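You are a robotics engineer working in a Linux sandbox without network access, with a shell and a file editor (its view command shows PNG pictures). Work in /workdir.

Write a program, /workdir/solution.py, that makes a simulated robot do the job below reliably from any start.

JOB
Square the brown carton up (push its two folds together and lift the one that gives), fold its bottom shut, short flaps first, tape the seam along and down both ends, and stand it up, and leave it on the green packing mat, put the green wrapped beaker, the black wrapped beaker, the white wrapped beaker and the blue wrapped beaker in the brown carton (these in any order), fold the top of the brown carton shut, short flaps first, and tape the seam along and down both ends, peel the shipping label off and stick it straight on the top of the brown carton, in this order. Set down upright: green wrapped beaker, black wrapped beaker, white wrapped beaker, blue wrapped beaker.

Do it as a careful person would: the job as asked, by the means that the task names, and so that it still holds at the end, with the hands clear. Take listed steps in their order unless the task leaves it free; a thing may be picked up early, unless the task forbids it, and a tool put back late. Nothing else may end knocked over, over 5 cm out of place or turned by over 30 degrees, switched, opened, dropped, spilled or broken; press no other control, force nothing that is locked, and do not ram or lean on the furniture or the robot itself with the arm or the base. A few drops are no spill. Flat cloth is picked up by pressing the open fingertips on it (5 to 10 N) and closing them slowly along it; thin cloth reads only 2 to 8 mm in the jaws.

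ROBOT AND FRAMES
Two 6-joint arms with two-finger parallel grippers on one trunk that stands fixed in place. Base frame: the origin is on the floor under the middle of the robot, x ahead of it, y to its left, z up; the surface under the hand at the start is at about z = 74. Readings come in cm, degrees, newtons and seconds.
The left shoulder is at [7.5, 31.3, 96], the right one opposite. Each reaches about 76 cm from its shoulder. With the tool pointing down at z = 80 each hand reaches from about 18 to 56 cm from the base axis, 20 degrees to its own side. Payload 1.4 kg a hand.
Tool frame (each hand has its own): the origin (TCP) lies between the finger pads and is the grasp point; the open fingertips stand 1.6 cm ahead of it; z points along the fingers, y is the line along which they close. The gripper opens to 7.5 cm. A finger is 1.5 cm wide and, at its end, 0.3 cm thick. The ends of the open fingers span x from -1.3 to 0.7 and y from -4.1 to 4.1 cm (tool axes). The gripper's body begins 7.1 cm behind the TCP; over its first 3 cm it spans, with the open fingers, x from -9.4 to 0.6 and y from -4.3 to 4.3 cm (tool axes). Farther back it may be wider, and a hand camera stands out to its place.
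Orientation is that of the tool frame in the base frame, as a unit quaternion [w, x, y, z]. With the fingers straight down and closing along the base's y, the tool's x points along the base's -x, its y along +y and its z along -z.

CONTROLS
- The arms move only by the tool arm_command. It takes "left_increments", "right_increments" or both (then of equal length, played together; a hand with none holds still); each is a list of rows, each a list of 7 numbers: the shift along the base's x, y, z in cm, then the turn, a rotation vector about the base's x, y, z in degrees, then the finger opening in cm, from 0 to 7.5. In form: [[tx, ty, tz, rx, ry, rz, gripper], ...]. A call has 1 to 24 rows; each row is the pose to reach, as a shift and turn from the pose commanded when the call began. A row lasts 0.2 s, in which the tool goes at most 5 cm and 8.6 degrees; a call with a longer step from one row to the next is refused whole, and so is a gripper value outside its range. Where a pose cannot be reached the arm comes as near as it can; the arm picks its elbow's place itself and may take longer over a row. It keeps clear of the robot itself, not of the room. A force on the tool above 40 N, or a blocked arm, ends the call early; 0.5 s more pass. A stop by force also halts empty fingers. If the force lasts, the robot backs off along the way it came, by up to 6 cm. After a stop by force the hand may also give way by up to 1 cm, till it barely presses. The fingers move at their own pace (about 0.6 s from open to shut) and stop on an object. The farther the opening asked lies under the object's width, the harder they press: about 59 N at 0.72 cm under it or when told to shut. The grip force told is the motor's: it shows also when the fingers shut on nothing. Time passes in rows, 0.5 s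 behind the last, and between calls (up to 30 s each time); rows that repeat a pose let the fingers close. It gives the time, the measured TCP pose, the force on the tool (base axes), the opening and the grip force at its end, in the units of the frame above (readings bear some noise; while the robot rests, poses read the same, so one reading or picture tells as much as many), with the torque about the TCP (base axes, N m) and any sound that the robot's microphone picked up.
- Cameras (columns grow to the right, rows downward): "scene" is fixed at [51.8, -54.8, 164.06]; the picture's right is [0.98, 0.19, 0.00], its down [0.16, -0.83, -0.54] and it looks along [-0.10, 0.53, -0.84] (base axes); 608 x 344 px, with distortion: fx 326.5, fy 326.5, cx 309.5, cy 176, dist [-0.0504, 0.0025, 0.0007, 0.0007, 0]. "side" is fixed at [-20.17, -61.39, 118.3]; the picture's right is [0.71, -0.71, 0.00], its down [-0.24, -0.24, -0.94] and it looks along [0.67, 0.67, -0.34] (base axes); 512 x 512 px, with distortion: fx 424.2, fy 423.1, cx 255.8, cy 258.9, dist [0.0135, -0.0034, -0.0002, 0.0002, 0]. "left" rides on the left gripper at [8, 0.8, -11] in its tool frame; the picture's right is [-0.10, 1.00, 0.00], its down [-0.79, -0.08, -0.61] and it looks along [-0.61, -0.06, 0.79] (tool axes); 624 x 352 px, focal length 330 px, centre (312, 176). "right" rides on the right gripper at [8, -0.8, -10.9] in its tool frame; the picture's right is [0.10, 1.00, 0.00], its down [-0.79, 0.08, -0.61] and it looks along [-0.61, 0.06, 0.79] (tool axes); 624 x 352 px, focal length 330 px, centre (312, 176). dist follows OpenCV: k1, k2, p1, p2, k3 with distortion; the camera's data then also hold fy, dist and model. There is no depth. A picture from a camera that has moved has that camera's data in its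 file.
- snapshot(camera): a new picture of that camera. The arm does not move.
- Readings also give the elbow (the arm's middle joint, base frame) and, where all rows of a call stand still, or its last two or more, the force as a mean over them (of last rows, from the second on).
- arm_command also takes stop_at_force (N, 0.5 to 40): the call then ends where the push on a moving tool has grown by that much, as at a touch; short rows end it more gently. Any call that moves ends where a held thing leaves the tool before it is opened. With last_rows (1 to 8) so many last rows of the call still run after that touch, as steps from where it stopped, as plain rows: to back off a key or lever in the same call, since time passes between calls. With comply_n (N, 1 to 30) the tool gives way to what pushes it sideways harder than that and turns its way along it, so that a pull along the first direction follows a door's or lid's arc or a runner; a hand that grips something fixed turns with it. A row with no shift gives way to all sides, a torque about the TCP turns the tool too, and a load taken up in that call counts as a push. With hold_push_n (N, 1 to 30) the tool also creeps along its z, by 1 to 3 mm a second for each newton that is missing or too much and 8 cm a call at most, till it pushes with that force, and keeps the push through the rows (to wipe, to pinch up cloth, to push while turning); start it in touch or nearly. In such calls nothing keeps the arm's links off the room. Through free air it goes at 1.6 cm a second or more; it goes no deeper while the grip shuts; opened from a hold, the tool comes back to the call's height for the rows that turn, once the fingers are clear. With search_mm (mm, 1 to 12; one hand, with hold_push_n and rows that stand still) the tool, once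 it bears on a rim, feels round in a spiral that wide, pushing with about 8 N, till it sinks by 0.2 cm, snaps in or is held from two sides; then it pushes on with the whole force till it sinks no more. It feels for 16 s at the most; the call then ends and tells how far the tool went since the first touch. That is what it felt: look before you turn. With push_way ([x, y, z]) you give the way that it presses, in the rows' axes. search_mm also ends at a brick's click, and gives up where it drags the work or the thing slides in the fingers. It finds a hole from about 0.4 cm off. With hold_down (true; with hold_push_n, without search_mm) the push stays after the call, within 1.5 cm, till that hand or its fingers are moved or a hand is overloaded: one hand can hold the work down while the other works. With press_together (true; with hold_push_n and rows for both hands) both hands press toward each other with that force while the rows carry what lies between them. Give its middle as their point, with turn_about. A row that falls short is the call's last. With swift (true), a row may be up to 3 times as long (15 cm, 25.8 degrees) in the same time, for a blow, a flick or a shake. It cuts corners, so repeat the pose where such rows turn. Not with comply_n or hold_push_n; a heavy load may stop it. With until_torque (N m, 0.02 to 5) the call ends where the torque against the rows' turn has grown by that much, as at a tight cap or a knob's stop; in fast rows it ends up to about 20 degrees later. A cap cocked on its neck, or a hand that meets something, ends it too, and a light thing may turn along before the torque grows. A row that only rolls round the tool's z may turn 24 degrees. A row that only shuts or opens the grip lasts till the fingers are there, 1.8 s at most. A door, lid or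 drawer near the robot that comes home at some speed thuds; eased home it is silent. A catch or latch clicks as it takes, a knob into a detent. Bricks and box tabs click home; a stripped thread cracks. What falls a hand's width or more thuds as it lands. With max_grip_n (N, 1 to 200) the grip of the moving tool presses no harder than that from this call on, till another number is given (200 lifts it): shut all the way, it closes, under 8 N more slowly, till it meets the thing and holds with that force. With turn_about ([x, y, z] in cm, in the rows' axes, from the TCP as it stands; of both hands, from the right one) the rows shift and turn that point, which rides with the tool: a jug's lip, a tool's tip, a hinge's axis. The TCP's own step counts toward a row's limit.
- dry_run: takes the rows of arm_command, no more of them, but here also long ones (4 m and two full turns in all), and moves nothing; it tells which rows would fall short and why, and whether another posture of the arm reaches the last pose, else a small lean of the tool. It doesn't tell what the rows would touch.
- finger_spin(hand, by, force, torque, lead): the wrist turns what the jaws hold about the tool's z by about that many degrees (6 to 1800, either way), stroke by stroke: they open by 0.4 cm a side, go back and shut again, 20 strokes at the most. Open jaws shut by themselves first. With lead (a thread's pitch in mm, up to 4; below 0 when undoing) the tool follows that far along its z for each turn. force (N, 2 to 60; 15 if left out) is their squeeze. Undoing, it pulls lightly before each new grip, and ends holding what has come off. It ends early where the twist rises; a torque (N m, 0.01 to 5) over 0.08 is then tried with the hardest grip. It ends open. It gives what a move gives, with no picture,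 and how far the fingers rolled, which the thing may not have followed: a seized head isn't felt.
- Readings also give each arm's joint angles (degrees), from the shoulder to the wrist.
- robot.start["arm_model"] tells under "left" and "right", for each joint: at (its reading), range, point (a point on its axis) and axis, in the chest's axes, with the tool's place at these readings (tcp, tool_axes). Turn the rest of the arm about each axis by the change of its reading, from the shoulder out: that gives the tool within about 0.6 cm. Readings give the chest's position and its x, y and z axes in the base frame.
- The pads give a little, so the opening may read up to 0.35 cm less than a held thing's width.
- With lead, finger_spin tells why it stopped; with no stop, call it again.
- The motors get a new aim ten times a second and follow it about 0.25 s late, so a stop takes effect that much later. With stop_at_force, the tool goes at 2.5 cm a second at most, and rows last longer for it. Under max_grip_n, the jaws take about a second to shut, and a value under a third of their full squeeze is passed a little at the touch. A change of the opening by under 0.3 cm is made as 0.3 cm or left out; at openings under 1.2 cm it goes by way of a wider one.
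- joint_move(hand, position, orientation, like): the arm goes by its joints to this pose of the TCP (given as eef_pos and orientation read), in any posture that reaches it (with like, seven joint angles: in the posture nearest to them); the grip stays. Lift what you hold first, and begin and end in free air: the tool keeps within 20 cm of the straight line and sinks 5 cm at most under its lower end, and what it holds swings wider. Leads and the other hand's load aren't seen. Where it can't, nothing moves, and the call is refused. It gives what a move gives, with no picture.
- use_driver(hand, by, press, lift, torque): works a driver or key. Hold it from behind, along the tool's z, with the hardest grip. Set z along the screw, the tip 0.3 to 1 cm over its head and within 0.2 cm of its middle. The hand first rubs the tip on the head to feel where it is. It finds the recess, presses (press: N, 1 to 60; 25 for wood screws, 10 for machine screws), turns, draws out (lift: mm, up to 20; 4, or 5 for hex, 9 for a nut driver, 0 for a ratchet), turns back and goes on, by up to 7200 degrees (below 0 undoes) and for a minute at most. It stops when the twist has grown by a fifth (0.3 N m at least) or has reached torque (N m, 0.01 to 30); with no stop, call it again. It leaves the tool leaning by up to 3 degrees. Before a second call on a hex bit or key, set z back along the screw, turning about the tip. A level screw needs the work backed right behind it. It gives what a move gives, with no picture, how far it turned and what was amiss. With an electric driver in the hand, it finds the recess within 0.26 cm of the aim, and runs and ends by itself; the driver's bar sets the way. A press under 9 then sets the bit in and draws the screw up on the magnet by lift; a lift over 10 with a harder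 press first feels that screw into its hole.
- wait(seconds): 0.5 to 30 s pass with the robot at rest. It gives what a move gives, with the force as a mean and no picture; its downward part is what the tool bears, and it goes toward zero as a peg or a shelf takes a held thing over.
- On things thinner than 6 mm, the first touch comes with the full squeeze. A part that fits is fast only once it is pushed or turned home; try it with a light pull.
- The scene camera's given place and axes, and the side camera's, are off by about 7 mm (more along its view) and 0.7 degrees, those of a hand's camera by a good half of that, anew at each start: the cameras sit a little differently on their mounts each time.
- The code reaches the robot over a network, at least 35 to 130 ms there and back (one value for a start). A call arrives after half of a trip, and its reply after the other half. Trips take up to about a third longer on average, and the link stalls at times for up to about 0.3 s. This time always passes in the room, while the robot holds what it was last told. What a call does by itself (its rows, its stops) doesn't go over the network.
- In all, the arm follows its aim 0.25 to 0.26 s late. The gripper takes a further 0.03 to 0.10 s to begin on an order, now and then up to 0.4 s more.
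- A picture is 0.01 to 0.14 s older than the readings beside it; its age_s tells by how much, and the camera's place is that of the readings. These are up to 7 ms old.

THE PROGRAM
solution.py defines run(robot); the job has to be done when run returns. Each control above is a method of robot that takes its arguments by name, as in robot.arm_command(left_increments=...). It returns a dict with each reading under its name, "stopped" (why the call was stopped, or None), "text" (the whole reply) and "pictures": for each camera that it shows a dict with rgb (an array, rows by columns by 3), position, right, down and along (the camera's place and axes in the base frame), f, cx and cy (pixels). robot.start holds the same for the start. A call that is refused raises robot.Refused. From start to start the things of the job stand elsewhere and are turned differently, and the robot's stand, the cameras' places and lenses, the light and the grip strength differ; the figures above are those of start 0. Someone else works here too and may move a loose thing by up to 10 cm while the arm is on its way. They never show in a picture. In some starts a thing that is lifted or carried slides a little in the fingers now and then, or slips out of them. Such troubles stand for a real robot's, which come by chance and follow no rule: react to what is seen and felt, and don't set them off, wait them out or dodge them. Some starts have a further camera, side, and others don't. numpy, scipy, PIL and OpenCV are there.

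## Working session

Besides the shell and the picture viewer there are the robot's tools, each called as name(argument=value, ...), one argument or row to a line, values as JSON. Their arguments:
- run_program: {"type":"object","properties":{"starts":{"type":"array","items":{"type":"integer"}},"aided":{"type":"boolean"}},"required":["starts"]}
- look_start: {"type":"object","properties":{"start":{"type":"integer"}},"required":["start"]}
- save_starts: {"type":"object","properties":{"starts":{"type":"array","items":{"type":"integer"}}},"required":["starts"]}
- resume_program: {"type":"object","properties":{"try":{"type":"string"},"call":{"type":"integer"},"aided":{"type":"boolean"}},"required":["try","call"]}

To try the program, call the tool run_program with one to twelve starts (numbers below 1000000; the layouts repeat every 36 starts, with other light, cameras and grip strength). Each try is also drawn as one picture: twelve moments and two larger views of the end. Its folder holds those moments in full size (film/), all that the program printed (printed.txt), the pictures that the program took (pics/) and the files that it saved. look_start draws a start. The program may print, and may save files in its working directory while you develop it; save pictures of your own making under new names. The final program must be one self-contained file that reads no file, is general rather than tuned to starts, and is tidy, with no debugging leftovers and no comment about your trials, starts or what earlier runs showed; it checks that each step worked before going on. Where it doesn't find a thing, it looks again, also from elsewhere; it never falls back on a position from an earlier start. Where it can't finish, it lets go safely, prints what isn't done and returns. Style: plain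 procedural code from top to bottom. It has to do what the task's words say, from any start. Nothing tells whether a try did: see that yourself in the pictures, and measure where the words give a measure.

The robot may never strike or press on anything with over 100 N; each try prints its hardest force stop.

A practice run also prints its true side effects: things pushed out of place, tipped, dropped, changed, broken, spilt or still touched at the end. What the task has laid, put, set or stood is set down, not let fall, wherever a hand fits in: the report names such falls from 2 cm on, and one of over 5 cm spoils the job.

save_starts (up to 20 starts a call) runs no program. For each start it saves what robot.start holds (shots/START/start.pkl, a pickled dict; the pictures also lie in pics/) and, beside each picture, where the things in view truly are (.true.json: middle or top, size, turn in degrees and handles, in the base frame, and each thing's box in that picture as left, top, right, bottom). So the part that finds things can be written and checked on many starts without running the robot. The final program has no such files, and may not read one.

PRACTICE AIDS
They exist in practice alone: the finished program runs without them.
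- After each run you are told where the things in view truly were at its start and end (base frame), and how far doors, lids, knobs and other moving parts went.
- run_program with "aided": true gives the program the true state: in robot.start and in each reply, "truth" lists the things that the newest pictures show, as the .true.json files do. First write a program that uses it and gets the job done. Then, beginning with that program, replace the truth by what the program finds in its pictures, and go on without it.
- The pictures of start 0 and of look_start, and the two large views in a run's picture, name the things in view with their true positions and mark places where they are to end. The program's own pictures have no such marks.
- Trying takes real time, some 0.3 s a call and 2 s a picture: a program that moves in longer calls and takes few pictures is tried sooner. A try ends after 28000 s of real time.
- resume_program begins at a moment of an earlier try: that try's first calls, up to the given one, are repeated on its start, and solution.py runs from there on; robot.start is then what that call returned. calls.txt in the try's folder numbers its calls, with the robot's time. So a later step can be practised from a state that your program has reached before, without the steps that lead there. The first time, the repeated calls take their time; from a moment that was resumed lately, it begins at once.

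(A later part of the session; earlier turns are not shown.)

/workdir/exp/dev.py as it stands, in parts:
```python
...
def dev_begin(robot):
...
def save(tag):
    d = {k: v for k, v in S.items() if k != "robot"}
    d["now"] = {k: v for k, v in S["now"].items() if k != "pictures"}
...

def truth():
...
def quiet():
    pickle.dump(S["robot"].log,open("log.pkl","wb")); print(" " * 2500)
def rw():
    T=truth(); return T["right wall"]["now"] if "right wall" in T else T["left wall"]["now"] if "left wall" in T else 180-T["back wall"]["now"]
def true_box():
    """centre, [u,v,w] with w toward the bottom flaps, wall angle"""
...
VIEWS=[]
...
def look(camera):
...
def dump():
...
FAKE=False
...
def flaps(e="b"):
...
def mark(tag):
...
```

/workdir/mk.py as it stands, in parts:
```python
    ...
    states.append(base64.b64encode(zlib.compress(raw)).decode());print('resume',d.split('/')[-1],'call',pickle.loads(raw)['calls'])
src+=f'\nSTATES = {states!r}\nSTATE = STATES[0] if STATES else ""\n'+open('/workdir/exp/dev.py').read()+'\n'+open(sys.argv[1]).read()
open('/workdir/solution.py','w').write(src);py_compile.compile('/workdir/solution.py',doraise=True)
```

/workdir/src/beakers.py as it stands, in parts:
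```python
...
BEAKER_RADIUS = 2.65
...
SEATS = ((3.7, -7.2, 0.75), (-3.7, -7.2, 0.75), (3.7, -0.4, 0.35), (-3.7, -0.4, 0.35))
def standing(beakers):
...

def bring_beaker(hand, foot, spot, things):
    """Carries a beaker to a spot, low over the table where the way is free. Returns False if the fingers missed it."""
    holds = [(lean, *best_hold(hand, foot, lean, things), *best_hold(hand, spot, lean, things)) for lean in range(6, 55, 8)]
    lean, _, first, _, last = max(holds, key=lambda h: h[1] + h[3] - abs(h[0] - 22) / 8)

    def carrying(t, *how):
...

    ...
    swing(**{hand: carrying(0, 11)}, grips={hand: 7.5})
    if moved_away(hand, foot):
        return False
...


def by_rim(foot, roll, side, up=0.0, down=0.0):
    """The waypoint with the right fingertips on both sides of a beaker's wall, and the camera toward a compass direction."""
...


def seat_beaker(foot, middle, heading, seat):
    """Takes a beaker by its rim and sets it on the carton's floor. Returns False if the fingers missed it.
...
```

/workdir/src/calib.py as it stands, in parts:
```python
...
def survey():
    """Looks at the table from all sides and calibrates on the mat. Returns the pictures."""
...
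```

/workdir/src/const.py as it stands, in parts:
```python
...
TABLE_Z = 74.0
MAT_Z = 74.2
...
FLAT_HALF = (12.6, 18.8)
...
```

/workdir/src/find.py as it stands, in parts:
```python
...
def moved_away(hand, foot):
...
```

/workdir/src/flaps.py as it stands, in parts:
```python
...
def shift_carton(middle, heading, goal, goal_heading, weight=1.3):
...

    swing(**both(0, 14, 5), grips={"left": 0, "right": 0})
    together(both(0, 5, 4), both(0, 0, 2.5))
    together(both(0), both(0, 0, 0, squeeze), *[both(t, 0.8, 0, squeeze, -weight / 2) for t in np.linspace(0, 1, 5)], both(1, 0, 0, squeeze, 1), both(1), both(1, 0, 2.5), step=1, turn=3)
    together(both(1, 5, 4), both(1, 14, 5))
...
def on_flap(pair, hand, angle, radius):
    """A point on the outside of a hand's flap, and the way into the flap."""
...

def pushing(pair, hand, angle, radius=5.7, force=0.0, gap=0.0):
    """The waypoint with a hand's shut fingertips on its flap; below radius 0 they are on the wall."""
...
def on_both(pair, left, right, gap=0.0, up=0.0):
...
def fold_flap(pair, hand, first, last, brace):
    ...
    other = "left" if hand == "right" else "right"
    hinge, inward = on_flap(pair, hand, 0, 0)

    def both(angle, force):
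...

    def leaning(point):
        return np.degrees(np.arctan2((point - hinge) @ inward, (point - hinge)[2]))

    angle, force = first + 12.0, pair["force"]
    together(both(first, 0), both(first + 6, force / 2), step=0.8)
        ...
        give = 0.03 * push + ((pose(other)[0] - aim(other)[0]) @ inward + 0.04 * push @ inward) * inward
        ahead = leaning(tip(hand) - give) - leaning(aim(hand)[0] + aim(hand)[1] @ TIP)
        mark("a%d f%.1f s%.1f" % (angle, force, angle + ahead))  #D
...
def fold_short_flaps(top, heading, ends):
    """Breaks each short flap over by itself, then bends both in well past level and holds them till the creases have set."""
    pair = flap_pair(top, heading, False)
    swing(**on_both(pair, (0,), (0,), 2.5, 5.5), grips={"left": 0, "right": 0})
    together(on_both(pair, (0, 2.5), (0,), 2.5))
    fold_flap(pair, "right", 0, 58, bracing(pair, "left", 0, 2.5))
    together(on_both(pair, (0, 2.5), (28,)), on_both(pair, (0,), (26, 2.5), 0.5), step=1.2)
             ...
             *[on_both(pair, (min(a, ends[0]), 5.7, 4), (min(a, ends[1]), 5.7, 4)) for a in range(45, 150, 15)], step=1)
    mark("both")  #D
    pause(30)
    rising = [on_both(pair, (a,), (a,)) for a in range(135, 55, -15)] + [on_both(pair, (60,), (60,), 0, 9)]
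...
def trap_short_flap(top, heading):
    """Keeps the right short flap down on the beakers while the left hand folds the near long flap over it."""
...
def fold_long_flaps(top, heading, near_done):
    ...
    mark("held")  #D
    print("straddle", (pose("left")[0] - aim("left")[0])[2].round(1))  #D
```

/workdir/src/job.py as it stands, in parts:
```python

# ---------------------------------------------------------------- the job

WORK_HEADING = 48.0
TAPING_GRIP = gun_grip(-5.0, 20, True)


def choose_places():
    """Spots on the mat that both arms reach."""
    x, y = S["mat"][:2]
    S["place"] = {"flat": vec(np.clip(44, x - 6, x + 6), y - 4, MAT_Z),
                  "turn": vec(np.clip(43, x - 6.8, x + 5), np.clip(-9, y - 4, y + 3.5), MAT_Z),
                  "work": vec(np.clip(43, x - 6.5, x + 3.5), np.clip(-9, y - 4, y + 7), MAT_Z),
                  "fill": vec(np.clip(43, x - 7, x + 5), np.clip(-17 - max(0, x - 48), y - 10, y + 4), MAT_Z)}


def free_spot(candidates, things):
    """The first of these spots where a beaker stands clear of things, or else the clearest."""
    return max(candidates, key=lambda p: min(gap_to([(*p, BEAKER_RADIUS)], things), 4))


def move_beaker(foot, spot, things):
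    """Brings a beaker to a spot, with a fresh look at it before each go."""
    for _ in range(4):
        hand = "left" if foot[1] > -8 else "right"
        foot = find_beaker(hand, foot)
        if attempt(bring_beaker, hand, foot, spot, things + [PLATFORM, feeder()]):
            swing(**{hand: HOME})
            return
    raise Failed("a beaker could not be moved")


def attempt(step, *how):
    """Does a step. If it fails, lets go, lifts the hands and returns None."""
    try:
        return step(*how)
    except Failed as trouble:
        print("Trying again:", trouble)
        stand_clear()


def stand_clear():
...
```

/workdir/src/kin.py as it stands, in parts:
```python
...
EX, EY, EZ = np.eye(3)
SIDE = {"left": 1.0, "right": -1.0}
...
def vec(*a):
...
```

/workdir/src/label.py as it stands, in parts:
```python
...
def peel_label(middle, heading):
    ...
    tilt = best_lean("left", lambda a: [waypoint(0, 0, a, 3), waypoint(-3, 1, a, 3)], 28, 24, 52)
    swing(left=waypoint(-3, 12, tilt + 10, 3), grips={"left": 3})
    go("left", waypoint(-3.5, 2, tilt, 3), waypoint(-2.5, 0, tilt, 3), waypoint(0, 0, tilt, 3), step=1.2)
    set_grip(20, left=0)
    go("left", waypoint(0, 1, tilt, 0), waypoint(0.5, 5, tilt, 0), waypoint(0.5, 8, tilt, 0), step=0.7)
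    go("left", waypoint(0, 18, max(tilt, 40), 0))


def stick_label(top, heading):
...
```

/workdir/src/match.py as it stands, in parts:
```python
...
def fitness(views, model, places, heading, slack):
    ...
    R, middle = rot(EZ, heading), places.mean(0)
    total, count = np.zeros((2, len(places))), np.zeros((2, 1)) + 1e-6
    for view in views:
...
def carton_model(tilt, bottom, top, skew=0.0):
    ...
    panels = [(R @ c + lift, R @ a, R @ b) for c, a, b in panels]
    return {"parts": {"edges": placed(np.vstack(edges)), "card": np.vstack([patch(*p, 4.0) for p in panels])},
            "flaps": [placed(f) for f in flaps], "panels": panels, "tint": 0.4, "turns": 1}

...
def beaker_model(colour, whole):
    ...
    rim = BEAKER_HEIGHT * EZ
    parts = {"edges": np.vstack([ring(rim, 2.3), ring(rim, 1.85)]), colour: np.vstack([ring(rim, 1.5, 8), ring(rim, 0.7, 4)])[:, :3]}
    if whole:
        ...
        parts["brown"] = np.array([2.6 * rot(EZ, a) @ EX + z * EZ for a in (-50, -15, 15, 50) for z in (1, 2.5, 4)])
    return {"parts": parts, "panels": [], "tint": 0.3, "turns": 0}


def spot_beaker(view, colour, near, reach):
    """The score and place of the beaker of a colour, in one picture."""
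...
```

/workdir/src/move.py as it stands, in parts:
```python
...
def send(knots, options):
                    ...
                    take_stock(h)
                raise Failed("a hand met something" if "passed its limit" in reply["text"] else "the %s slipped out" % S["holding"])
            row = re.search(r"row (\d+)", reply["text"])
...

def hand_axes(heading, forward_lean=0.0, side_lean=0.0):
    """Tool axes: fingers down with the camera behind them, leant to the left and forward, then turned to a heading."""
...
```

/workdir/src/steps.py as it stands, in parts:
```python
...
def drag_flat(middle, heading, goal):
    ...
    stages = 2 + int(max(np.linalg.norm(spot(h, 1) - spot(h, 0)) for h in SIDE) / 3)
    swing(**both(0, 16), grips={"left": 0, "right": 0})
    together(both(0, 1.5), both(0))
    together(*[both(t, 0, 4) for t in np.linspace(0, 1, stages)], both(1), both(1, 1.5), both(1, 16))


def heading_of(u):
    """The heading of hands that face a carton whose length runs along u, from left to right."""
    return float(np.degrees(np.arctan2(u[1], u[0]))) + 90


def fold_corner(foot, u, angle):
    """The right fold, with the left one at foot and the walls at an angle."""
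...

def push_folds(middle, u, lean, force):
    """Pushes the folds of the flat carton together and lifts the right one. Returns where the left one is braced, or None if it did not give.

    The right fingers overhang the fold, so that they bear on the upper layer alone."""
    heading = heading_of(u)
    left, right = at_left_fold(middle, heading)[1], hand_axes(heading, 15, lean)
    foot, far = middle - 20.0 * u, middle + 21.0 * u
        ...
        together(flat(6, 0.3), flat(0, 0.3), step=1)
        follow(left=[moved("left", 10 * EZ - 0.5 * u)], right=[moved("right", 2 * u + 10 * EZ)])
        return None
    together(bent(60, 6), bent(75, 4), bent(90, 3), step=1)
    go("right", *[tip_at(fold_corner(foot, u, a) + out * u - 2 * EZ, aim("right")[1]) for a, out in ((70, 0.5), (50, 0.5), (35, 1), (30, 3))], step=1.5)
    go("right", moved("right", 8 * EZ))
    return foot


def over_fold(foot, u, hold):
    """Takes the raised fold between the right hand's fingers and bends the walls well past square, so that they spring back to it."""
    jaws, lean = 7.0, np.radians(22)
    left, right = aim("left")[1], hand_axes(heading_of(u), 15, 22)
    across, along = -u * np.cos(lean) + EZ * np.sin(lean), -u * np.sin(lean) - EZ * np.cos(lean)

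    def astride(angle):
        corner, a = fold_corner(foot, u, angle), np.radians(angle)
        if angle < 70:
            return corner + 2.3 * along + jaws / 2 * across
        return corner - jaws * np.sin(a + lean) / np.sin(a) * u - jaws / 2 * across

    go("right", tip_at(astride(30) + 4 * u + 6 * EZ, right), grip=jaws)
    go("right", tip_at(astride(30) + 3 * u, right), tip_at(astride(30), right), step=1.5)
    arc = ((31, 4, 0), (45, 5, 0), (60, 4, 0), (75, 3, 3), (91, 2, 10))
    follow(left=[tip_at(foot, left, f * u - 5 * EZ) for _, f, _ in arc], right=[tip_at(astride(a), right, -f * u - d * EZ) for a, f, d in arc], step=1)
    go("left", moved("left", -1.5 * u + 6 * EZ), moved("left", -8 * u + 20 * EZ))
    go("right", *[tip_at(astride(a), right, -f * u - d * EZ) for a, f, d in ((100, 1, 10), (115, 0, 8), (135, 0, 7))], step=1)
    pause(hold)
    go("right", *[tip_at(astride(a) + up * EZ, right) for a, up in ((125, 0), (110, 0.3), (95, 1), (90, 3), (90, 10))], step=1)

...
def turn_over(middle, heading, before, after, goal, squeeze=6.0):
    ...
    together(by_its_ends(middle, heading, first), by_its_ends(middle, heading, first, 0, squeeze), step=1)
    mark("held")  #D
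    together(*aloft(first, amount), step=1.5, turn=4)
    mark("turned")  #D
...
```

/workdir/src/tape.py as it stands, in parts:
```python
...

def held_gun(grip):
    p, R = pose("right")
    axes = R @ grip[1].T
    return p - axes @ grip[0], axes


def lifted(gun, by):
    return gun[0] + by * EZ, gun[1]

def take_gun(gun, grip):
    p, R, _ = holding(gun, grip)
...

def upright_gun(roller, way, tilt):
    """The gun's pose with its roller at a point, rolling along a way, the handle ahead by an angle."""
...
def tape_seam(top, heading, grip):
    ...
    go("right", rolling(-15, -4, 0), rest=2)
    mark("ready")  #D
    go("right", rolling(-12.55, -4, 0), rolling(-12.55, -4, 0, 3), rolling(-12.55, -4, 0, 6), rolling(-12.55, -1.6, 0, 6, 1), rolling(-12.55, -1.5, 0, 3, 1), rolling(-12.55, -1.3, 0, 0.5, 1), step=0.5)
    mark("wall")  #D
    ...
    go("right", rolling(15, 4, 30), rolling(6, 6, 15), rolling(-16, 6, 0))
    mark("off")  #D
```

```bash
cd /workdir && cp -r src src_v1 && python3 - <<'E'
def sub(f,a,b):
    s=open(f).read(); assert a in s,(f,a); open(f,'w').write(s.replace(a,b))
f='src/match.py'
sub(f,'''colour: np.vstack([ring(rim, 1.5, 8), ring(rim, 0.7, 4)])[:, :3]}''','''colour: np.vstack([ring(rim, 1.5, 14), ring(rim, 0.7, 8)])[:, :3]}''')
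sub(f,'''"tint": 0.3, "turns": 0}''','''"tint": 0.35, "turns": 0}''')
sub(f,'''    total, count = np.zeros((2, len(places))), np.zeros((2, 1)) + 1e-6''','''    total, count = np.zeros((2, len(places))), np.zeros((2, 1)) + model.get("doubt", 1e-6)''')
sub(f,'''    return {"parts": {"edges": placed(np.vstack(edges)), "card": np.vstack([patch(*p, 4.0) for p in panels])},
            "flaps": [placed(f) for f in flaps], "panels": panels, "tint": 0.4, "turns": 1}''','''    return {"parts": {"edges": placed(np.vstack(edges)), "card": np.vstack([patch(*p, 4.0) for p in panels])},
            "flaps": [placed(f) for f in flaps], "panels": panels, "tint": 0.4, "turns": 1}''')
s=open(f).read(); i=s.index('def spot_beaker'); open(f,'w').write(s[:i].rstrip()+"\n")
open('src/find.py','w').write('''

# ---------------------------------------------------------------- finding the things, and checking on the work

COLOURS = ("green", "black", "white", "blue")
OPEN, SHUT = (0, 0, 0, 0), (90, 90, 90, 90)
SHAPES = {"lying": (90, OPEN, OPEN), "bottom open": (180, OPEN, OPEN), "bottom half shut": (180, (88, 88, 0, 0), OPEN), "bottom shut": (180, SHUT, OPEN),
          "on its side": (270, SHUT, OPEN), "top open": (0, SHUT, OPEN), "top half shut": (0, SHUT, (88, 70, 50, 0)), "shut": (0, SHUT, SHUT),
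          "bottom ajar": (180, (70, 70, 50, 50), OPEN), "top ajar": (0, SHUT, (70, 70, 50, 50))}
SKEWS = {"lying": (0, 22, 44, 62), "bottom open": (0, -16, 16), "bottom half shut": (0, -16, 16)}


def search(name, target, hands, fit, enough, distance=42.0):
    """Looks at a place, and again from elsewhere, till fit(views, again) finds a thing with a good enough score."""
    for swerve in (0, 25, -25):
        views = inspect(target, hands, swerve, distance + abs(swerve) / 4) + [look("scene")]
        found = fit(views, swerve != 0)
        note(name, views, found)  #D
        if found[0] > enough:
            return found
    raise Failed("the %s is not to be seen as it should be" % name)


def confirm(name, hands, model, place, heading):
    """A last look, from where the hands are, whether a thing has been moved. A warning that proved false is not given twice."""
    views = [look(camera) for camera in (*hands, "scene")]
    score, at, turned = locate(views, model, place, heading, 11, 12)
    here = refine(views, model, place, heading, (0.35,))[0]
    note("confirm " + name, views, (score, at, turned, here, place))  #D
    if np.linalg.norm(at - place) > 1.6 and score > max(0.3, here + 0.1) and np.linalg.norm(place - S.get("warned", 0 * EZ)) > 1:
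        S["warned"] = place
        raise Failed("the %s has been moved" % name)


def confirm_carton(hands=SIDE):
    confirm("carton", hands, S["box"]["model"], S["box"]["at"], S["box"]["heading"])


def fit_carton(views, shape, near, heading, reach, swivel):
    """The score, place, heading, shape, skew of the walls and model with which the carton in a shape fits best."""
    if shape == "flat":
        return (*locate(views, flat_model(), near, heading, reach, swivel), shape, 0, flat_model())
    fits = [(*locate(views, carton_model(*SHAPES[shape], skew), near, heading, reach, swivel), skew) for skew in SKEWS.get(shape, (0,))]
    score, place, heading, skew = max(fits, key=lambda fit: fit[0])
    if shape in SKEWS:
        skew = max(range(skew - 12, skew + 13, 3), key=lambda s: refine(views, carton_model(*SHAPES[shape], s), place, heading, (0.3,))[0])
        score, place, heading = locate(views, carton_model(*SHAPES[shape], skew), place, heading, 0, 0)
    return score, place, heading, shape, skew, carton_model(*SHAPES[shape], skew)


def find_carton(near, heading, *shapes, reach=11, swivel=30):
    """Finds where the carton is, and in which of these shapes."""
    def fit(views, again):
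        fits = [fit_carton(views, shape, vec(near[0], near[1], MAT_Z), heading, max(reach, 20 * again), max(swivel, 84 * again)) for shape in shapes]
        S["views"] = views
        return max(fits, key=lambda f: f[0])

    flat = shapes == ("flat",)
    found = search("carton", vec(near[0], near[1], MAT_Z if flat else 82), SIDE, fit, 0.25, 48 if flat else 44)
    S["box"] = dict(zip(("at", "heading", "shape", "skew", "model"), found[1:]))
    return S["box"]


def flap_angle(flap, end):
    """How far a flap (left, right, near, far: 0 to 3) at the bottom (0) or top (1) was folded in the last pictures of the carton."""
    box = S["box"]

    def score(angle):
        tilt, *angles = SHAPES[box["shape"]]
        angles[end] = [angle if k == flap else a for k, a in enumerate(angles[end])]
        model = carton_model(tilt, *angles, box["skew"])
        model.update(parts={"edges": model["flaps"][2 * flap + end]}, doubt=200)
        return fitness(S["views"], model, box["at"][None], box["heading"], 0.3)[0, 0]

    return max(range(0, 111, 5), key=score)


def untaped(height):
    """The parts of the seam and of the end walls on which no tape is to be seen."""
    box = S["box"]
    R, top = rot(EZ, box["heading"]), height * EZ
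    parts = {"seam": [patch(top + vec(-1, y, 0), 2 * EX, 6 * EY, 0.7) for y in (-10.5, -3, 4.5)]}
    parts.update({h + " end": [patch(top + vec(-1, SIDE[h] * 11.4, -2.8), 2 * EX, 2 * EZ, 0.5)] for h in SIDE})
    views = S["views"] + inspect(box["at"] + top - 11 * R @ EY, ["right"], 70, 36)
    swing(right=HOME)

    def share(points):
        shown = [look_up(evidence(v, "orange", 0), 0, project(v, box["at"] + points @ R.T)) * in_sight(points, (v["at"] - box["at"]) @ R, [(top + vec(-7.8, -11, 0.1), 15.6 * EX, 22 * EY)]) for v in views]
        return max((s > 0).mean() for s in shown)

    shares = {name: min(share(points) for points in patches) for name, patches in parts.items()}
    note("tape", views, shares)  #D
    return [name for name in shares if shares[name] < 0.45]


def spot_beaker(view, colour, near, reach):
    """The score and place of the beaker of a colour in one picture."""
    found = []
    for _, foot, _ in best_poses([view], beaker_model(colour, False), near, 0, reach, 0, 0.5, 1, 3):
        eye = view["at"] - foot
        found.append(refine([view], beaker_model(colour, True), foot, np.degrees(np.arctan2(eye[1], eye[0])), (0.25, 0.1))[:2])
    return max(found, key=lambda f: f[0])


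def find_beakers(colours):
    """Looks over the table, from more and more places, till it has found these beakers."""
    x, y = S["mat"][:2]
    best = {colour: (0, None) for colour in colours}
    for hand, a, b in [("left", *p) for p in ((-6, 24), (-4, 42), (10, 30), (-14, 34), (-13, 14), (16, 16), (14, 44), (-8, 54), (-4, 0))] + [("right", -6, -8), ("right", -6, -28)]:
        view = inspect(vec(max(x + a, 28), y + b, 79), [hand], distance=44)[0]
        for colour in colours:
            best[colour] = max(best[colour], spot_beaker(view, colour, vec(x + a, y + b, TABLE_Z), 26), key=lambda f: f[0])
        note("beakers", [view], dict(best))  #D
        if min(score for score, _ in best.values()) > 0.52:
            break
    swing(left=HOME, right=HOME)
    for colour in colours:
        if best[colour][0] < 0.42:
            raise Failed("the %s beaker is not to be seen standing" % colour)
    S["beakers"] = {colour: best[colour][1] for colour in colours}


def find_beaker(hand, colour):
    """Takes a close look at a beaker where it was last known to be."""
    near = S["beakers"][colour]
    found = search(colour + " beaker", near + 5 * EZ, [hand], lambda views, again: spot_beaker(views[0], colour, near, 14), 0.45, 32)
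    S["beakers"][colour] = found[1]
    return found[1]


def confirm_beaker(hand, colour):
    view, foot = look(hand), S["beakers"][colour]
    here, anywhere = spot_beaker(view, colour, foot, 1), spot_beaker(view, colour, foot, 12)
    note("confirm %s beaker" % colour, [view], (*anywhere, here[0]))  #D
    if (here[0] < 0.2 or np.linalg.norm(anywhere[1] - foot) > 1.2 and anywhere[0] > here[0] + 0.1) and np.linalg.norm(foot - S.get("warned", 0 * EZ)) > 0.6:
        S["warned"] = foot
        raise Failed("the %s beaker has been moved" % colour)


def beakers_inside():
    """The beakers that are seen standing in the carton from above."""
    box, seen = S["box"], set()
    for ahead in (-6, -1):
        eye = box["at"] + rot(EZ, box["heading"]) @ vec(ahead, -5, 39)
        swing(right=view_pose(eye, box["at"] + vec(0, -3, 8), -EX - EY), grips={"right": 0})
        view = look("right")
        for colour in COLOURS:
            score, foot, _ = best_poses([view], beaker_model(colour, False), box["at"] + 0.55 * EZ, 0, 10, 0, 0.25, 1)[0]
            note("inside %s beaker" % colour, [view], (score, foot))  #D
            if score > 0.45 and (np.abs((foot - box["at"]) @ rot(EZ, box["heading"])) < (6, 9.5, 9)).all():
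                seen.add(colour)
        if len(seen) == len(COLOURS):
            break
    swing(right=HOME)
    return seen


def find_gun(near, heading):
    _, centre, heading = search("tape gun", near, ["right"], lambda views, again: locate(views, gun_model(), near, heading, 22 if again else 13, 180 if again else 48), 0.42)
    return centre, rot(EZ, heading)


def find_label(near, distance):
    S["label"] = search("label", near, ["left"], lambda views, again: locate(views, label_model(), near, 0, 28 if again else 16, 66), 0.5, distance)[1:]
    return S["label"]


def label_on_top(height):
    """By how many degrees the label on the carton's top is turned from straight, or None if it is not there."""
    box = S["box"]
    score, middle, heading = locate(S["views"], label_model(False), box["at"] + height * EZ, box["heading"] + 90, 8, 42)
    note("label on top", S["views"], (score, middle, heading))  #D
    return abs(heading - box["heading"] - 90) if score > 0.4 else None
''')

# ---- steps
f='src/steps.py'
sub(f,'''    swing(**both(0, 16), grips={"left": 0, "right": 0})
    together(both(0, 1.5), both(0))''','''    swing(**both(0, 16), grips={"left": 0, "right": 0})
    confirm_carton()
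    together(both(0, 1.5), both(0))''')
sub(f,'''def push_folds(middle, u, lean, force):
    """Pushes the folds of the flat carton together and lifts the right one. Returns where the left one is braced, or None if it did not give.

    The right fingers overhang the fold, so that they bear on the upper layer alone."""
    heading = heading_of(u)
''','''def push_folds(middle, heading, lean, force):
    """Pushes the folds of the flat carton together, lifts the right one and squares the carton up.

    The right fingers overhang the fold, so that they bear on the upper layer alone."""
    u = rot(EZ, heading) @ -EY
''')
sub(f,'''grips={"left": 0, "right": 0})
    follow(left=[tip_at(foot + EZ''','''grips={"left": 0, "right": 0})
    confirm_carton()
    follow(left=[tip_at(foot + EZ''')
sub(f,'''        follow(left=[moved("left", 10 * EZ - 0.5 * u)], right=[moved("right", 2 * u + 10 * EZ)])
        return None''','''        raise Failed("the fold did not give")''')
sub(f,'''    go("right", moved("right", 8 * EZ))
    return foot


def over_fold(foot, u, hold):
    """Takes the raised fold between the right hand's fingers and bends the walls well past square, so that they spring back to it."""
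    jaws, lean = 7.0, np.radians(22)
    left, right = aim("left")[1], hand_axes(heading_of(u), 15, 22)
''','''    go("right", moved("right", 8 * EZ))
    over_fold(foot, heading, 30)


def square_again(middle, heading, angle):
    """Squares up a carton whose walls have sprung back to an angle."""
    u = rot(EZ, heading) @ -EY
    foot = middle - (11.5 + 7.6 * np.cos(np.radians(angle))) * u
    left = at_left_fold(foot + 18.6 * u, heading)[1]
    swing(left=tip_at(foot - 4 * u + 22 * EZ, left), right=tip_at(foot + 38 * u + 24 * EZ, hand_axes(heading, 15, 22)), grips={"left": 0})
    go("left", tip_at(foot - 2 * u + 2 * EZ, left), tip_at(foot - 1.5 * u, left, -4 * EZ), tip_at(foot, left, -4 * EZ), step=2)
    over_fold(foot, heading, angle)


def over_fold(foot, heading, first):
    """Takes the raised fold between the right hand's fingers and bends the walls well past square, so that they spring back to it."""
    jaws, lean, u = 7.0, np.radians(22), rot(EZ, heading) @ -EY
    left, right = aim("left")[1], hand_axes(heading, 15, 22)
''')
sub(f,'''    go("right", tip_at(astride(30) + 4 * u + 6 * EZ, right), grip=jaws)
    go("right", tip_at(astride(30) + 3 * u, right), tip_at(astride(30), right), step=1.5)
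    arc = ((31, 4, 0), (45, 5, 0), (60, 4, 0), (75, 3, 3), (91, 2, 10))
''','''    go("right", tip_at(astride(first) + 4 * u + 6 * EZ, right), grip=jaws)
    go("right", tip_at(astride(first) + 3 * u, right), tip_at(astride(first), right), step=1.5)
    arc = [point for point in ((first + 1, 4, 0), (45, 5, 0), (60, 4, 0), (75, 3, 3), (91, 2, 10)) if point[0] > first]
''')
sub(f,'    pause(hold)\n','    pause(25)\n')
sub(f,'''def heading_of(u):
    """The heading of hands that face a carton whose length runs along u, from left to right."""
    return float(np.degrees(np.arctan2(u[1], u[0]))) + 90


''','')
sub(f,'''grips={"left": 0, "right": 0})
    together(by_its_ends(middle + 8''','''grips={"left": 0, "right": 0})
    confirm_carton()
    together(by_its_ends(middle + 8''')
sub('exp/dev.py','def rw():','''def heading_of(u): return float(np.degrees(np.arctan2(u[1], u[0]))) + 90
def rw():''')

# ---- flaps
f='src/flaps.py'
sub(f,'''    swing(**both(0, 14, 5), grips={"left": 0, "right": 0})
''','''    swing(**both(0, 14, 5), grips={"left": 0, "right": 0})
    confirm_carton()
''')
s=open(f).read(); s=s.replace('''    swing(**on_both(pair, (0,), (0,), 2.5, 5.5), grips={"left": 0, "right": 0})
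''','''    swing(**on_both(pair, (0,), (0,), 2.5, 5.5), grips={"left": 0, "right": 0})
    confirm_carton()
'''); open(f,'w').write(s)
sub(f,'''    hinge, inward = on_flap(pair, hand, 0, 0)
''','''    inward = on_flap(pair, hand, 0, 0)[1]
''')
sub(f,'''    def leaning(point):
        return np.degrees(np.arctan2((point - hinge) @ inward, (point - hinge)[2]))

''','')
sub(f,'''leaning(tip(hand) - give) - leaning(aim(hand)[0] + aim(hand)[1] @ TIP)''','''leaning(pair, hand, tip(hand) - give) - leaning(pair, hand, aim(hand)[0] + aim(hand)[1] @ TIP)''')
sub(f,'''def pushing(pair''','''def leaning(pair, hand, point):
    """The angle at which a hand's flap would touch a point."""
    hinge, inward = on_flap(pair, hand, 0, 0)
    return np.degrees(np.arctan2((point - hinge) @ inward, (point - hinge)[2]))


def pushing(pair''')
sub(f,'''    mark("both")  #D
''','''    print("short", [round(leaning(pair, h, tip(h))) for h in SIDE])  #D
''')
sub(f,'''    mark("held")  #D
    print("straddle", (pose("left")[0] - aim("left")[0])[2].round(1))  #D''','''    print("straddle", (pose("left")[0] - aim("left")[0])[2].round(1))  #D
    if (pose("left")[0] - aim("left")[0])[2] > 1.5:
        raise Failed("the long flaps did not go down")''')

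# ---- tape
f='src/tape.py'
s=open(f).read(); i=s.index('def take_gun'); j=s.index('def upright_gun')
s=s[:i]+'''def take_gun(gun, grip, goal):
    """Grips the gun's handle. goal is where the gun is to be put down again."""
    p, R, _ = holding(gun, grip)
    swing(right=(p - 9 * R[:, 2] + 3 * EZ, R), grips={"right": 5.5})
    confirm("tape gun", ["right"], gun_model(), gun[0], rotvec(gun[1])[2])
    go("right", (p - 4 * R[:, 2], R), (p, R), step=1.5)
    S["holding"] = {"name": "tape gun", "hand": "right", "rest": holding(goal, grip), "opening": 5.5, "width": (1.5, 2.9)}
    grip_it(200)


def turn_gun(gun, goal):
    lean = best_lean("right", lambda a: [holding(g, gun_grip(-5.5, a, False)) for g in (gun, goal)], 12, 12, 40)
    grip = gun_grip(-5.5, lean, False)
    take_gun(gun, grip, goal)
    go("right", holding(lifted(gun, 1.2), grip), holding(lifted(goal, 1.2), grip), step=1.5, turn=5)
    put_down()


'''+s[j:]
s=s.replace('''def held_gun(grip):
    p, R = pose("right")
    axes = R @ grip[1].T
    return p - axes @ grip[0], axes


''','')
s=s.replace('''    mark("ready")  #D
''','''    note("in hand", [look("right"), look("scene")], grip)  #D
''').replace('''    mark("off")  #D
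''','''    note("in hand", [look("right"), look("scene")], grip)  #D
''')
open(f,'w').write(s)

# ---- move
f='src/move.py'
sub(f,'''"the %s slipped out" % S["holding"])''','''"the %s slipped out" % S["holding"]["name"])''')
sub(f,'''def hand_axes(''','''def still_held():
    held = S["holding"]
    return held["width"][0] < width(held["hand"]) < held["width"][1] or FAKE


def grip_it(force):
    """Shuts the fingers on the thing that is to be held, and checks that they have it."""
    set_grip(force, **{S["holding"]["hand"]: 0})
    if not still_held():
        raise Failed("the fingers missed the " + S["holding"]["name"])


def put_down():
    """Sets what a hand holds down at its resting place, from just above it, and draws the hand off."""
    held = S["holding"]
    hand, (p, R, load) = held["hand"], held["rest"][:3]
    go(hand, (p + 0.6 * EZ, R, load), (p, R), (p, R, -1.5 * EZ), step=0.6)
    S["holding"] = None
    set_grip(**{hand: held["opening"]})
    go(hand, (p, R), (p + 3.5 * EZ, R), (p + 12 * EZ, R), step=2)


def stand_clear():
    """After a step that went wrong: puts down what is still held, and takes both hands up and home."""
    held = S["holding"]
    for hand in SIDE:
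        take_stock(hand)
    if held and not still_held():
        S["holding"] = None
        set_grip(**{held["hand"]: held["opening"]})
    back = {h: aim(h)[0] - 2.5 * aim(h)[1][:, 2] * (not held or h != held["hand"]) for h in SIDE}
    follow(**{h: [(back[h], aim(h)[1]), (back[h] + np.clip(101 - back[h][2], 0, 22) * EZ, aim(h)[1])] for h in SIDE}, step=1.5)
    if S["holding"]:
        carry_back()
    swing(left=HOME, right=HOME)


def carry_back():
    hand, (p, R, load) = S["holding"]["hand"], S["holding"]["rest"][:3]
    play({hand: [(reach(hand, p + S["holding"].get("height", 14) * EZ, R), np.append(load, np.zeros(3))[:6], 0)]})
    go(hand, (p + 3 * EZ, R, load))
    put_down()


def attempt(step, *how):
    """Does a step and tells whether it went through. If not, the hands are clear afterwards."""
    try:
        step(*how)
        return True
    except Failed as trouble:
        print("Hitch:", trouble)
        stand_clear()
        return False


def hand_axes(''')

# ---- beakers
f='src/beakers.py'
s=open(f).read()
s=s.replace('''def bring_beaker(hand, foot, spot, things):
    """Carries a beaker to a spot, low over the table where the way is free. Returns False if the fingers missed it."""
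''','''def bring_beaker(hand, colour, spot, things):
    """Carries a beaker to a spot, low over the table where the way is free."""
    foot = find_beaker(hand, colour)
''')
i=s.index('    if moved_away(hand, foot):'); j=s.index('def by_rim')
s=s[:i]+'''    confirm_beaker(hand, colour)
    go(hand, carrying(0, 3), carrying(0), step=1.5)
    S["holding"] = {"name": colour + " beaker", "hand": hand, "rest": carrying(1, 0, -1), "opening": 7.5, "width": (4.5, 5.8)}
    grip_it(18)
    go(hand, carrying(0, 2.5, -1), *[carrying(t, 2.5 if free else 10, -1) for t in (0, 0.5, 1)], carrying(1, 2, -1), step=2.5)
    put_down()
    S["beakers"][colour] = spot
    swing(**{hand: HOME})


'''+s[j:]
i=s.index('def seat_beaker')
s=s[:i]+'''def seat_beaker(colour, middle, heading, seat):
    """Takes a beaker by its rim and sets it on the carton's floor.

    The grip is shallow, so that the camera stays above the flaps."""
    foot = find_beaker("right", colour)
    side, roll, first = np.sign(seat[0]), heading - 90, azimuth("right", foot) + 250
    goal = middle + rot(EZ, heading) @ vec(*seat)
    door = middle + rot(EZ, heading) @ vec(0.6 * seat[0], -3, 0)
    swing(right=by_rim(foot, first, side, 14), grips={"right": 3.4})
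    go("right", by_rim(foot, first, side, 5))
    confirm_beaker("right", colour)
    go("right", by_rim(foot, first, side, 2), by_rim(foot, first, side), step=1.5)
    S["holding"] = {"name": colour + " beaker", "hand": "right", "rest": by_rim(foot, first, side, 0, -1), "opening": 3.4, "width": (0.25, 1.2), "height": 20}
    grip_it(25)
    go("right", by_rim(foot, first, side, 2, -1), step=1, rest=2)
    if not still_held():
        raise Failed("the %s beaker slipped out" % colour)
    go("right", by_rim(foot, first, side, 4, -1), by_rim(foot, first, side, 20, -1), step=2.5)
    confirm_carton(["right"])
    go("right", by_rim(door, roll, side, 20, -1), by_rim(door, roll, side, 12, -1), by_rim(goal, roll, side, 9, -1), by_rim(goal, roll, side, 2, -1), step=2)
    go("right", by_rim(goal, roll, side), by_rim(goal, roll, side, 0, 2), step=0.6)
    S["holding"] = None
    set_grip(right=width("right") + 1.0)
    go("right", by_rim(goal, roll, side), by_rim(goal, roll, side, 4), by_rim(door, roll, side, 14), step=1.5)
    swing(right=HOME)
'''
open(f,'w').write(s)

f='src/label.py'
sub(f,'''grips={"left": 3})
''','''grips={"left": 3})
    confirm("label", ["left"], label_model(), middle, heading)
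''')
sub(f,'''    go("left", waypoint(0, 18, max(tilt, 40), 0))
''','''    go("left", waypoint(0, 18, max(tilt, 40), 0))
    note("peeled", [look("left"), look("scene")], None)  #D
''')

open('src/job.py','w').write('''

# ---------------------------------------------------------------- the job

WORK_HEADING = 48.0
TAPING_GRIP = gun_grip(-5.0, 20, True)
GRIP_HEIGHT = {"lying": 7.85, "bottom open": 12.6, "bottom half shut": 12.6, "bottom shut": 12.6, "bottom ajar": 12.6, "on its side": 7.85,
               "top open": 7.3, "top half shut": 7.3, "top ajar": 7.3, "shut": 6.0}
HINGES_BOTTOM_UP, HINGES_UPRIGHT = 17.7, 10.35


def look_round():
    """Calibrates, finds the things, and chooses spots on the mat that both arms reach."""
    survey()
    x, y = S["mat"][:2]
    S["place"] = {"flat": vec(np.clip(44, x - 6, x + 6), y - 4, MAT_Z),
                  "turn": vec(np.clip(43, x - 6.8, x + 5), np.clip(-9, y - 4, y + 3.5), MAT_Z),
                  "work": vec(np.clip(43, x - 6.5, x + 3.5), np.clip(-9, y - 4, y + 7), MAT_Z),
                  "fill": vec(np.clip(43, x - 7, x + 5), np.clip(-17 - max(0, x - 48), y - 10, y + 4), MAT_Z),
                  "end": vec(np.clip(43, x - 5, x + 4), np.clip(-12, y - 6, y + 7), MAT_Z)}
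    find_label(vec(x + 13, y + 34, LABEL_Z), 42)
    find_beakers(COLOURS)
    S["gun home"] = S["gun"] = find_gun(vec(x + 6, y - 36, GUN_Z), 5)
    find_carton(vec(x, y - 4, MAT_Z), 45, "flat", reach=15, swivel=180)


def free_spot(candidates, things):
    """The first of these spots where a beaker stands clear of things, or else the clearest."""
    return max(candidates, key=lambda p: min(gap_to([(*p, BEAKER_RADIUS)], things), 4))


def other_beakers(colour):
    return standing([foot for other, foot in S["beakers"].items() if other != colour]) + [feeder(), PLATFORM]


def move_beaker(colour, spots, things):
    """Brings a beaker to the first free one of these spots."""
    for _ in range(4):
        hand = "left" if S["beakers"][colour][1] > -8 else "right"
        if attempt(bring_beaker, hand, colour, free_spot(spots, other_beakers(colour)), other_beakers(colour) + things):
            return
        find_beakers(list(S["beakers"]))
    raise Failed("the %s beaker could not be moved" % colour)


def in_the_way(foot):
    """Whether a beaker stands where the flat carton is to slide or the left hand is to work."""
    box, goal, turn = S["box"], S["place"]["flat"], S["place"]["turn"]
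    swept = [(box["at"] + (goal - box["at"]) * t + EZ, box["heading"] * (1 - s), FLAT_HALF, 0) for t, s in ((0, 0.3), (0, 0.6), (0.3, 0.8), (0.6, 0.5), (1, 1))]
    hands = [at_left_fold(goal, 0)] + [at_end("left", c + 7.8 * EZ, 0, lean, 3) for c in (goal + 7.2 * EY, turn) for lean in (-22, 10, 40, 66)]
    return foot[1] < S["mat"][1] + 21 or gap_to([(*foot, BEAKER_RADIUS)], swept) < 1.5 or clearance(hands, 0, standing([foot])) < 2.5


def make_room():
    """Moves beakers that stand in the way."""
    x, y = S["mat"][:2]
    spots = [vec(a, b, TABLE_Z) for a in np.arange(max(29, x - 13), x + 14, 2.5) for b in np.arange(y + 26, y + 47, 2.5) if 25 < np.hypot(a - 6, b - 30) < 55]
    spots = [p for p in spots if not in_the_way(p)]
    for colour in sorted(COLOURS, key=lambda c: -S["beakers"][c][1]):
        if in_the_way(S["beakers"][colour]):
            move_beaker(colour, sorted(spots, key=lambda p: np.linalg.norm(p - S["beakers"][colour])), [])


def square_up():
    make_room()
    goal, pushes = S["place"]["flat"], [(3, 27), (2, 32), (0, 35), (5, 33), (2, 30)]
    for _ in range(18):
        box = S["box"]
        middle, heading, u = box["at"], box["heading"], rot(EZ, box["heading"]) @ -EY
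        if box["shape"] == "lying":
            if box["skew"] < 12:
                return
            attempt(square_again, middle, heading, 90 - box["skew"])
            find_carton(middle - 3 * u, heading, "flat", "lying")
        elif abs(heading) > 6 or np.linalg.norm(middle - goal) > 2:
            attempt(drag_flat, middle, heading, goal)
            find_carton((middle + goal) / 2, heading - np.clip(heading / 2, -22, 22), "flat", reach=14, swivel=42)
        elif pushes:
            attempt(push_folds, middle, heading, *pushes.pop(0))
            find_carton(middle - 5 * u, heading, "flat", "lying")
    raise Failed("the carton did not open")


def place_carton(place, goal_heading, slack=2.0):
    """Brings the carton to a place and heading, unless it is there already. Lifting it also lets skewed walls spring square."""
    goal = S["place"][place]
    for tries in range(4):
        box = S["box"]
        off = max(np.linalg.norm(box["at"] - goal) / slack, abs(box["heading"] - goal_heading) / 6)
        if off < 1 + tries / 3 and abs(box["skew"]) < 4 + 5 * tries:
            return
        up = GRIP_HEIGHT[box["shape"]] * EZ
        done = attempt(shift_carton, box["at"] + up, box["heading"], goal + up, goal_heading, 1.3 if S["beakers"] else 4.5)
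        find_carton(*((goal, goal_heading) if done else (box["at"], box["heading"])), box["shape"])
    raise Failed("the carton could not be brought into place")


def quarter_turn(shape, after, offset=0.0, squeeze=6.0):
    """Turns the carton's near side to the top, into a shape in which the grip is so high over the mat."""
    for _ in range(3):
        if np.linalg.norm(S["box"]["at"] - S["place"]["turn"]) > 10 or abs(S["box"]["heading"]) > 15:
            place_carton("turn", 0, 3)
        box = S["box"]
        before = GRIP_HEIGHT[box["shape"]]
        attempt(turn_over, box["at"] + rot(EZ, box["heading"]) @ vec(offset, 0, before), box["heading"], before, after, S["place"]["turn"], squeeze)
        if find_carton(S["place"]["turn"], 0, shape, box["shape"], reach=16)["shape"] == shape:
            return
    raise Failed("the carton could not be turned over")


def bring_gun(goal, slack):
    """Puts the gun at a pose on the table, unless it lies there already."""
    for _ in range(4):
        gun = S["gun"] = find_gun(S["gun"][0], rotvec(S["gun"][1])[2])
        if np.linalg.norm(gun[0] - goal[0]) < slack and np.linalg.norm(rotvec(gun[1] @ goal[1].T)) < 4 * slack:
            swing(right=HOME)
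            return
        swing(left=HOME)
        if attempt(turn_gun, gun, goal):
            S["gun"] = goal
    raise Failed("the tape gun could not be put in its place")


def ready_gun():
    """Lays the gun so that the right hand can take it with its camera over the roller."""
    grip = vec(43, S["place"]["work"][1] - 39, GUN_Z)
    axes = rot(EZ, azimuth("right", grip) + 81)
    bring_gun((grip - axes @ TAPING_GRIP[0], axes), 3)


def shut_and_tape(hinges, near_done):
    box, gun = S["box"], S["gun"]
    fold_long_flaps(box["at"] + hinges * EZ, box["heading"], near_done)
    take_gun(gun, TAPING_GRIP, gun)
    go("right", holding(lifted(gun, 2), TAPING_GRIP), holding(lifted(gun, 12), TAPING_GRIP), step=1.5, rest=3)
    note("in hand", [look("right"), look("scene")], TAPING_GRIP)  #D
    tape_seam(box["at"] + (hinges + 0.17) * EZ, box["heading"], TAPING_GRIP)
    carry_back()


def seal(hinges, near_done, shapes):
    """Folds the long flaps and tapes them, till the carton is seen in the first of these shapes with tape on its seam and ends."""
    for _ in range(3):
        place_carton("work", WORK_HEADING + 2 * near_done)
        ready_gun()
        attempt(shut_and_tape, hinges, near_done)
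        if find_carton(S["box"]["at"], S["box"]["heading"], *shapes)["shape"] == shapes[0] and not untaped(hinges + 0.17):
            return
    raise Failed("the tape does not hold the seam and both ends")


def fold_bottom():
    quarter_turn("bottom open", 12.6)
    ready_gun()
    for _ in range(3):
        place_carton("turn", 0, 3)
        attempt(fold_short_flaps, S["box"]["at"] + HINGES_BOTTOM_UP * EZ, S["box"]["heading"], (135, 135))
        find_carton(S["box"]["at"], S["box"]["heading"], "bottom half shut", "bottom open")
        note("flaps", [], [flap_angle(k, 0) for k in range(4)])  #D
        if min(flap_angle(0, 0), flap_angle(1, 0)) > 62 or FAKE:
            return
    raise Failed("the short flaps do not stay down")


def tape_bottom():
    seal(HINGES_BOTTOM_UP, False, ("bottom shut", "bottom ajar", "bottom half shut"))


def stand_up():
    place_carton("turn", 0, 3)
    quarter_turn("on its side", 7.85)
    quarter_turn("top open", 8.3, -3, 7)
    place_carton("fill", 0)


def fill():
    """The left hand sets each beaker down beside the carton, and the right hand lifts it in."""
    find_beakers(COLOURS)
    seats = list(SEATS)
    for _ in range(9):
        if not seats:
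            break
        box = S["box"]
        spots = [vec(max(35, S["mat"][0] - 14) + a, box["at"][1] + 21 + b, TABLE_Z) for a, b in ((0, 0), (2, -1), (-1, 2), (4, 0), (-2, -1))]
        colour = min(S["beakers"], key=lambda c: np.linalg.norm(S["beakers"][c] - spots[0]))
        if np.linalg.norm(S["beakers"][colour] - spots[0]) > 2.5:
            move_beaker(colour, spots, [(box["at"] + 18 * EZ, box["heading"], (7.9, 11.4), 0)])
        if attempt(seat_beaker, colour, box["at"], box["heading"], seats[0]):
            del S["beakers"][colour], seats[0]
        else:
            find_carton(box["at"], box["heading"], "top open")
            place_carton("fill", 0, 3)
            find_beakers(list(S["beakers"]))
    find_carton(S["box"]["at"], S["box"]["heading"], "top open")
    missing = set(COLOURS) - beakers_inside()
    if missing:
        raise Failed("not seen standing in the carton: the %s beaker" % " and the ".join(sorted(missing)))


def top_flaps_in():
    top, heading = S["box"]["at"] + HINGES_UPRIGHT * EZ, S["box"]["heading"]
    fold_short_flaps(top, heading, (135, 100))
    trap_short_flap(top, heading)


def fold_top():
    for _ in range(3):
        attempt(top_flaps_in)
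        if find_carton(S["box"]["at"], S["box"]["heading"], "top half shut", "top open")["shape"] == "top half shut":
            note("flaps", [], [flap_angle(k, 1) for k in range(4)])  #D
            return
    raise Failed("the short flaps do not stay down")


def tape_top():
    seal(HINGES_UPRIGHT, True, ("shut", "top ajar", "top half shut"))


def label_carton():
    for _ in range(3):
        if attempt(peel_label, *find_label(S["label"][0], 34)):
            attempt(stick_label, S["box"]["at"] + (HINGES_UPRIGHT + 0.17) * EZ, S["box"]["heading"])
            find_carton(S["box"]["at"], S["box"]["heading"], "shut")
            turned = label_on_top(HINGES_UPRIGHT + 0.2)
            if turned is not None:
                if turned > 12:
                    print("The label sits %d degrees askew." % turned)
                return
    raise Failed("the label is not on the carton")


def tidy_up():
    bring_gun(S["gun home"], 2.5)
    place_carton("end", 0)
    swing(left=HOME, right=HOME)


STAGES = ((look_round, "finding the things"), (square_up, "squaring the carton up"), (fold_bottom, "folding the bottom's short flaps"),
          (tape_bottom, "shutting and taping the bottom"), (stand_up, "standing the carton up"), (fill, "putting the beakers in"),
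          (fold_top, "folding the top's short flaps"), (tape_top, "shutting and taping the top"), (label_carton, "sticking the label on"),
          (tidy_up, "putting the tape gun back and the carton straight on the mat"))
''')
E
cat > exp/all.py <<'E'
FIRST,LAST=0,99
DATA=[]; ERR={}
def pack(v):
    if "packed" not in v:
        d={k:v[k] for k in ("name","f","mid","dist","at","axes","on_tool","q","width","tool") if k in v}; d["png"]=cv2.imencode(".jpg",v["rgb"],[1,96,cv2.IMWRITE_JPEG_SAMPLING_FACTOR,cv2.IMWRITE_JPEG_SAMPLING_FACTOR_444])[1]; v["packed"]=d
    return v["packed"]
def plain(x): return [plain(y) for y in x if not(isinstance(y,dict) and "parts" in y)] if isinstance(x,(tuple,list)) else x
def note(name,views,found):
    if FAKE: return
    T={}
    for v,n,t in VIEWS[-4:]:
        if any(v is w for w in views) or not views: T.update({x["name"]:x for x in (t["things"] if isinstance(t,dict) else t)})
    if T: S["robot"].truth=list(T.values())
    del VIEWS[:-4]
    T=truth(); box={k:v for k,v in S.get("box",{}).items() if k!="model"}
    DATA.append(dict(kind=name,views=[pack(v) for v in views],found=plain(found),truth=T,mat=S["mat"].copy(),box=box,call=S["robot"].n,pose={h:pose(h) for h in SIDE}))
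    f=lambda v:"["+" ".join("%.1f"%x for x in v)+"]"
    if name=="carton":
        msg="%s%s h%.0f s%d q%.2f"%(found[3],f(found[1][:2]),found[2],found[4],found[0])
        try:
            c,B,th=true_box(); e=(found[1]-c)[:2]; msg+=" e"+f(e)+" dh%.0f th%.0f "%(wrap(2*(found[2]-heading_of(B[:,0])))/2,th)
            if "half" in found[3] or "ajar" in found[3]: msg+=flaps("b" if "bottom" in found[3] else "t")
        except Exception: pass
        print(" ",msg)
    elif name=="tape": print("  tape",f(found.values()))
    elif name=="flaps": print("  flaps",found)
    elif name.startswith("inside"): print("in%.2f"%found[0],end=" ")
    elif name=="label on top": print("  label q%.2f"%found[0],f((found[1]-S["box"]["at"])@rot(EZ,S["box"]["heading"])),"%.0f"%(found[2]-S["box"]["heading"]))
def fake_perception():
    G=globals(); T=FAKET
    def fc(near,heading,*shapes,**k):
        sh=shapes[0]
        if "box" not in S: c=T["brown carton"]; near,heading=vec(*c["centre"][:2],MAT_Z)+7.5*rot(EZ,c["yaw"])@EX,c["yaw"]+90
        elif shapes==("flat",): near,heading=S["place"]["flat"],0.
        elif sh=="flat": sh="lying"; near=near+2*EY
        inspect(vec(near[0],near[1],82),SIDE,0,44); S["views"]=[]
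        S["box"]=dict(at=vec(near[0],near[1],MAT_Z),heading=heading,shape=sh,skew=0,model=None); return S["box"]
    def fb(cs): S.setdefault("beakers",{c:vec(*T[c+" wrapped beaker"]["centre"][:2],TABLE_Z) for c in cs})
    def f1(h,c): inspect(S["beakers"][c]+5*EZ,[h],0,32); return S["beakers"][c]
    def fg(near,h): inspect(near,["right"]); return near,rot(EZ,h)
    def fl(near,d): inspect(near,["left"],0,d); S["label"]=vec(*T["shipping label"]["centre"]),T["shipping label"]["yaw"]+90; return S["label"]
    def ut(h):
        inspect(S["box"]["at"]+h*EZ-11*rot(EZ,S["box"]["heading"])@EY,["right"],70,36); swing(right=HOME); return []
    _bi=beakers_inside
    G.update(find_carton=fc,find_beakers=fb,find_beaker=f1,find_gun=fg,find_label=fl,confirm=lambda *a:0,confirm_beaker=lambda *a:0,untaped=ut,flap_angle=lambda *a:90,label_on_top=lambda h:0,beakers_inside=lambda:(_bi(),set(COLOURS))[1])
def run(robot):
    dev_begin(robot)
    if FAKE: fake_perception()
    try:
        for k in range(S.get("stage",0),min(LAST+1,len(STAGES))):
            STAGES[k][0](); S["stage"]=k+1; S.pop("views",0); save("s%d"%(k+1))
            if k==0 and not FAKE and truth().get("green packing mat"): print("off",S["mat"][:2]-truth()["green packing mat"]["top"][:2])
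        print("ALL DONE t=%.0f"%S["now"]["time"])
    except Exception as e:
        import traceback; print("FAILED",repr(e),[(f.name,f.lineno) for f in traceback.extract_tb(e.__traceback__)][1:6])
    if not FAKE: pickle.dump(DATA,open("data.pkl","wb"))
    quiet()
E
sed -i 's/    d = {k: v for k, v in S.items() if k != "robot"}/    d = {k: v for k, v in S.items() if k not in ("robot","views")}/' exp/dev.py
python3 mk.py exp/all.py; time python3 fake.py 1 20 26 4 2>&1 | cut -c1-400 | tail -40
```

```text
1 [42.5 -5. ] 367 calls; leant: {'tape_bottom/seal/place_carton/shift_carton r': 14, 'tape_bottom/seal/ut/inspect r': 16, 'stand_up/place_carton/shift_carton r': 14, 'fill/seat_beaker r': 14, 'fill/<lambda>/beakers_inside r': 25, 'tape_top/seal/place_carton/shift_carton r': 10, 'tape_top/seal/ut/inspect r': 10, 'tidy_up/place_carton/shift_carton r': 9}
20 [ 42.5 -25. ] 370 calls; leant: {'tape_bottom/seal/place_carton/shift_carton r': 13, 'tape_bottom/seal/ut/inspect r': 16, 'stand_up/place_carton/shift_carton r': 13, 'fill/seat_beaker r': 8, 'fill/<lambda>/beakers_inside r': 22, 'tape_top/seal/place_carton/shift_carton r': 11, 'tape_top/seal/ut/inspect r': 6, 'tidy_up/place_carton/shift_carton r': 10}
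26 [ 37.5 -15. ] 379 calls; leant: {'tape_bottom/seal/place_carton/shift_carton r': 13, 'tape_bottom/seal/ut/inspect r': 16, 'stand_up/place_carton/shift_carton r': 13, 'fill/seat_beaker r': 12, 'fill/<lambda>/beakers_inside r': 24, 'tape_top/seal/place_carton/shift_carton r': 12, 'tape_top/seal/ut/inspect r': 6, 'tidy_up/place_carton/shift_carton r': 10}
4 [ 52.5 -20. ] 378 calls; leant: {'tape_bottom/seal/place_carton/shift_carton r': 10, 'tape_bottom/seal/ut/inspect r': 17, 'stand_up/place_carton/shift_carton r': 10, 'fill/seat_beaker r': 11, 'fill/<lambda>/beakers_inside r': 24, 'tape_top/seal/place_carton/shift_carton r': 10, 'tape_top/seal/ut/inspect r': 9, 'label_carton/peel_label l': 12, 'tidy_up/place_carton/shift_carton r': 9}
real	0m35.323s
user	0m34.932s
sys	0m0.529s
```

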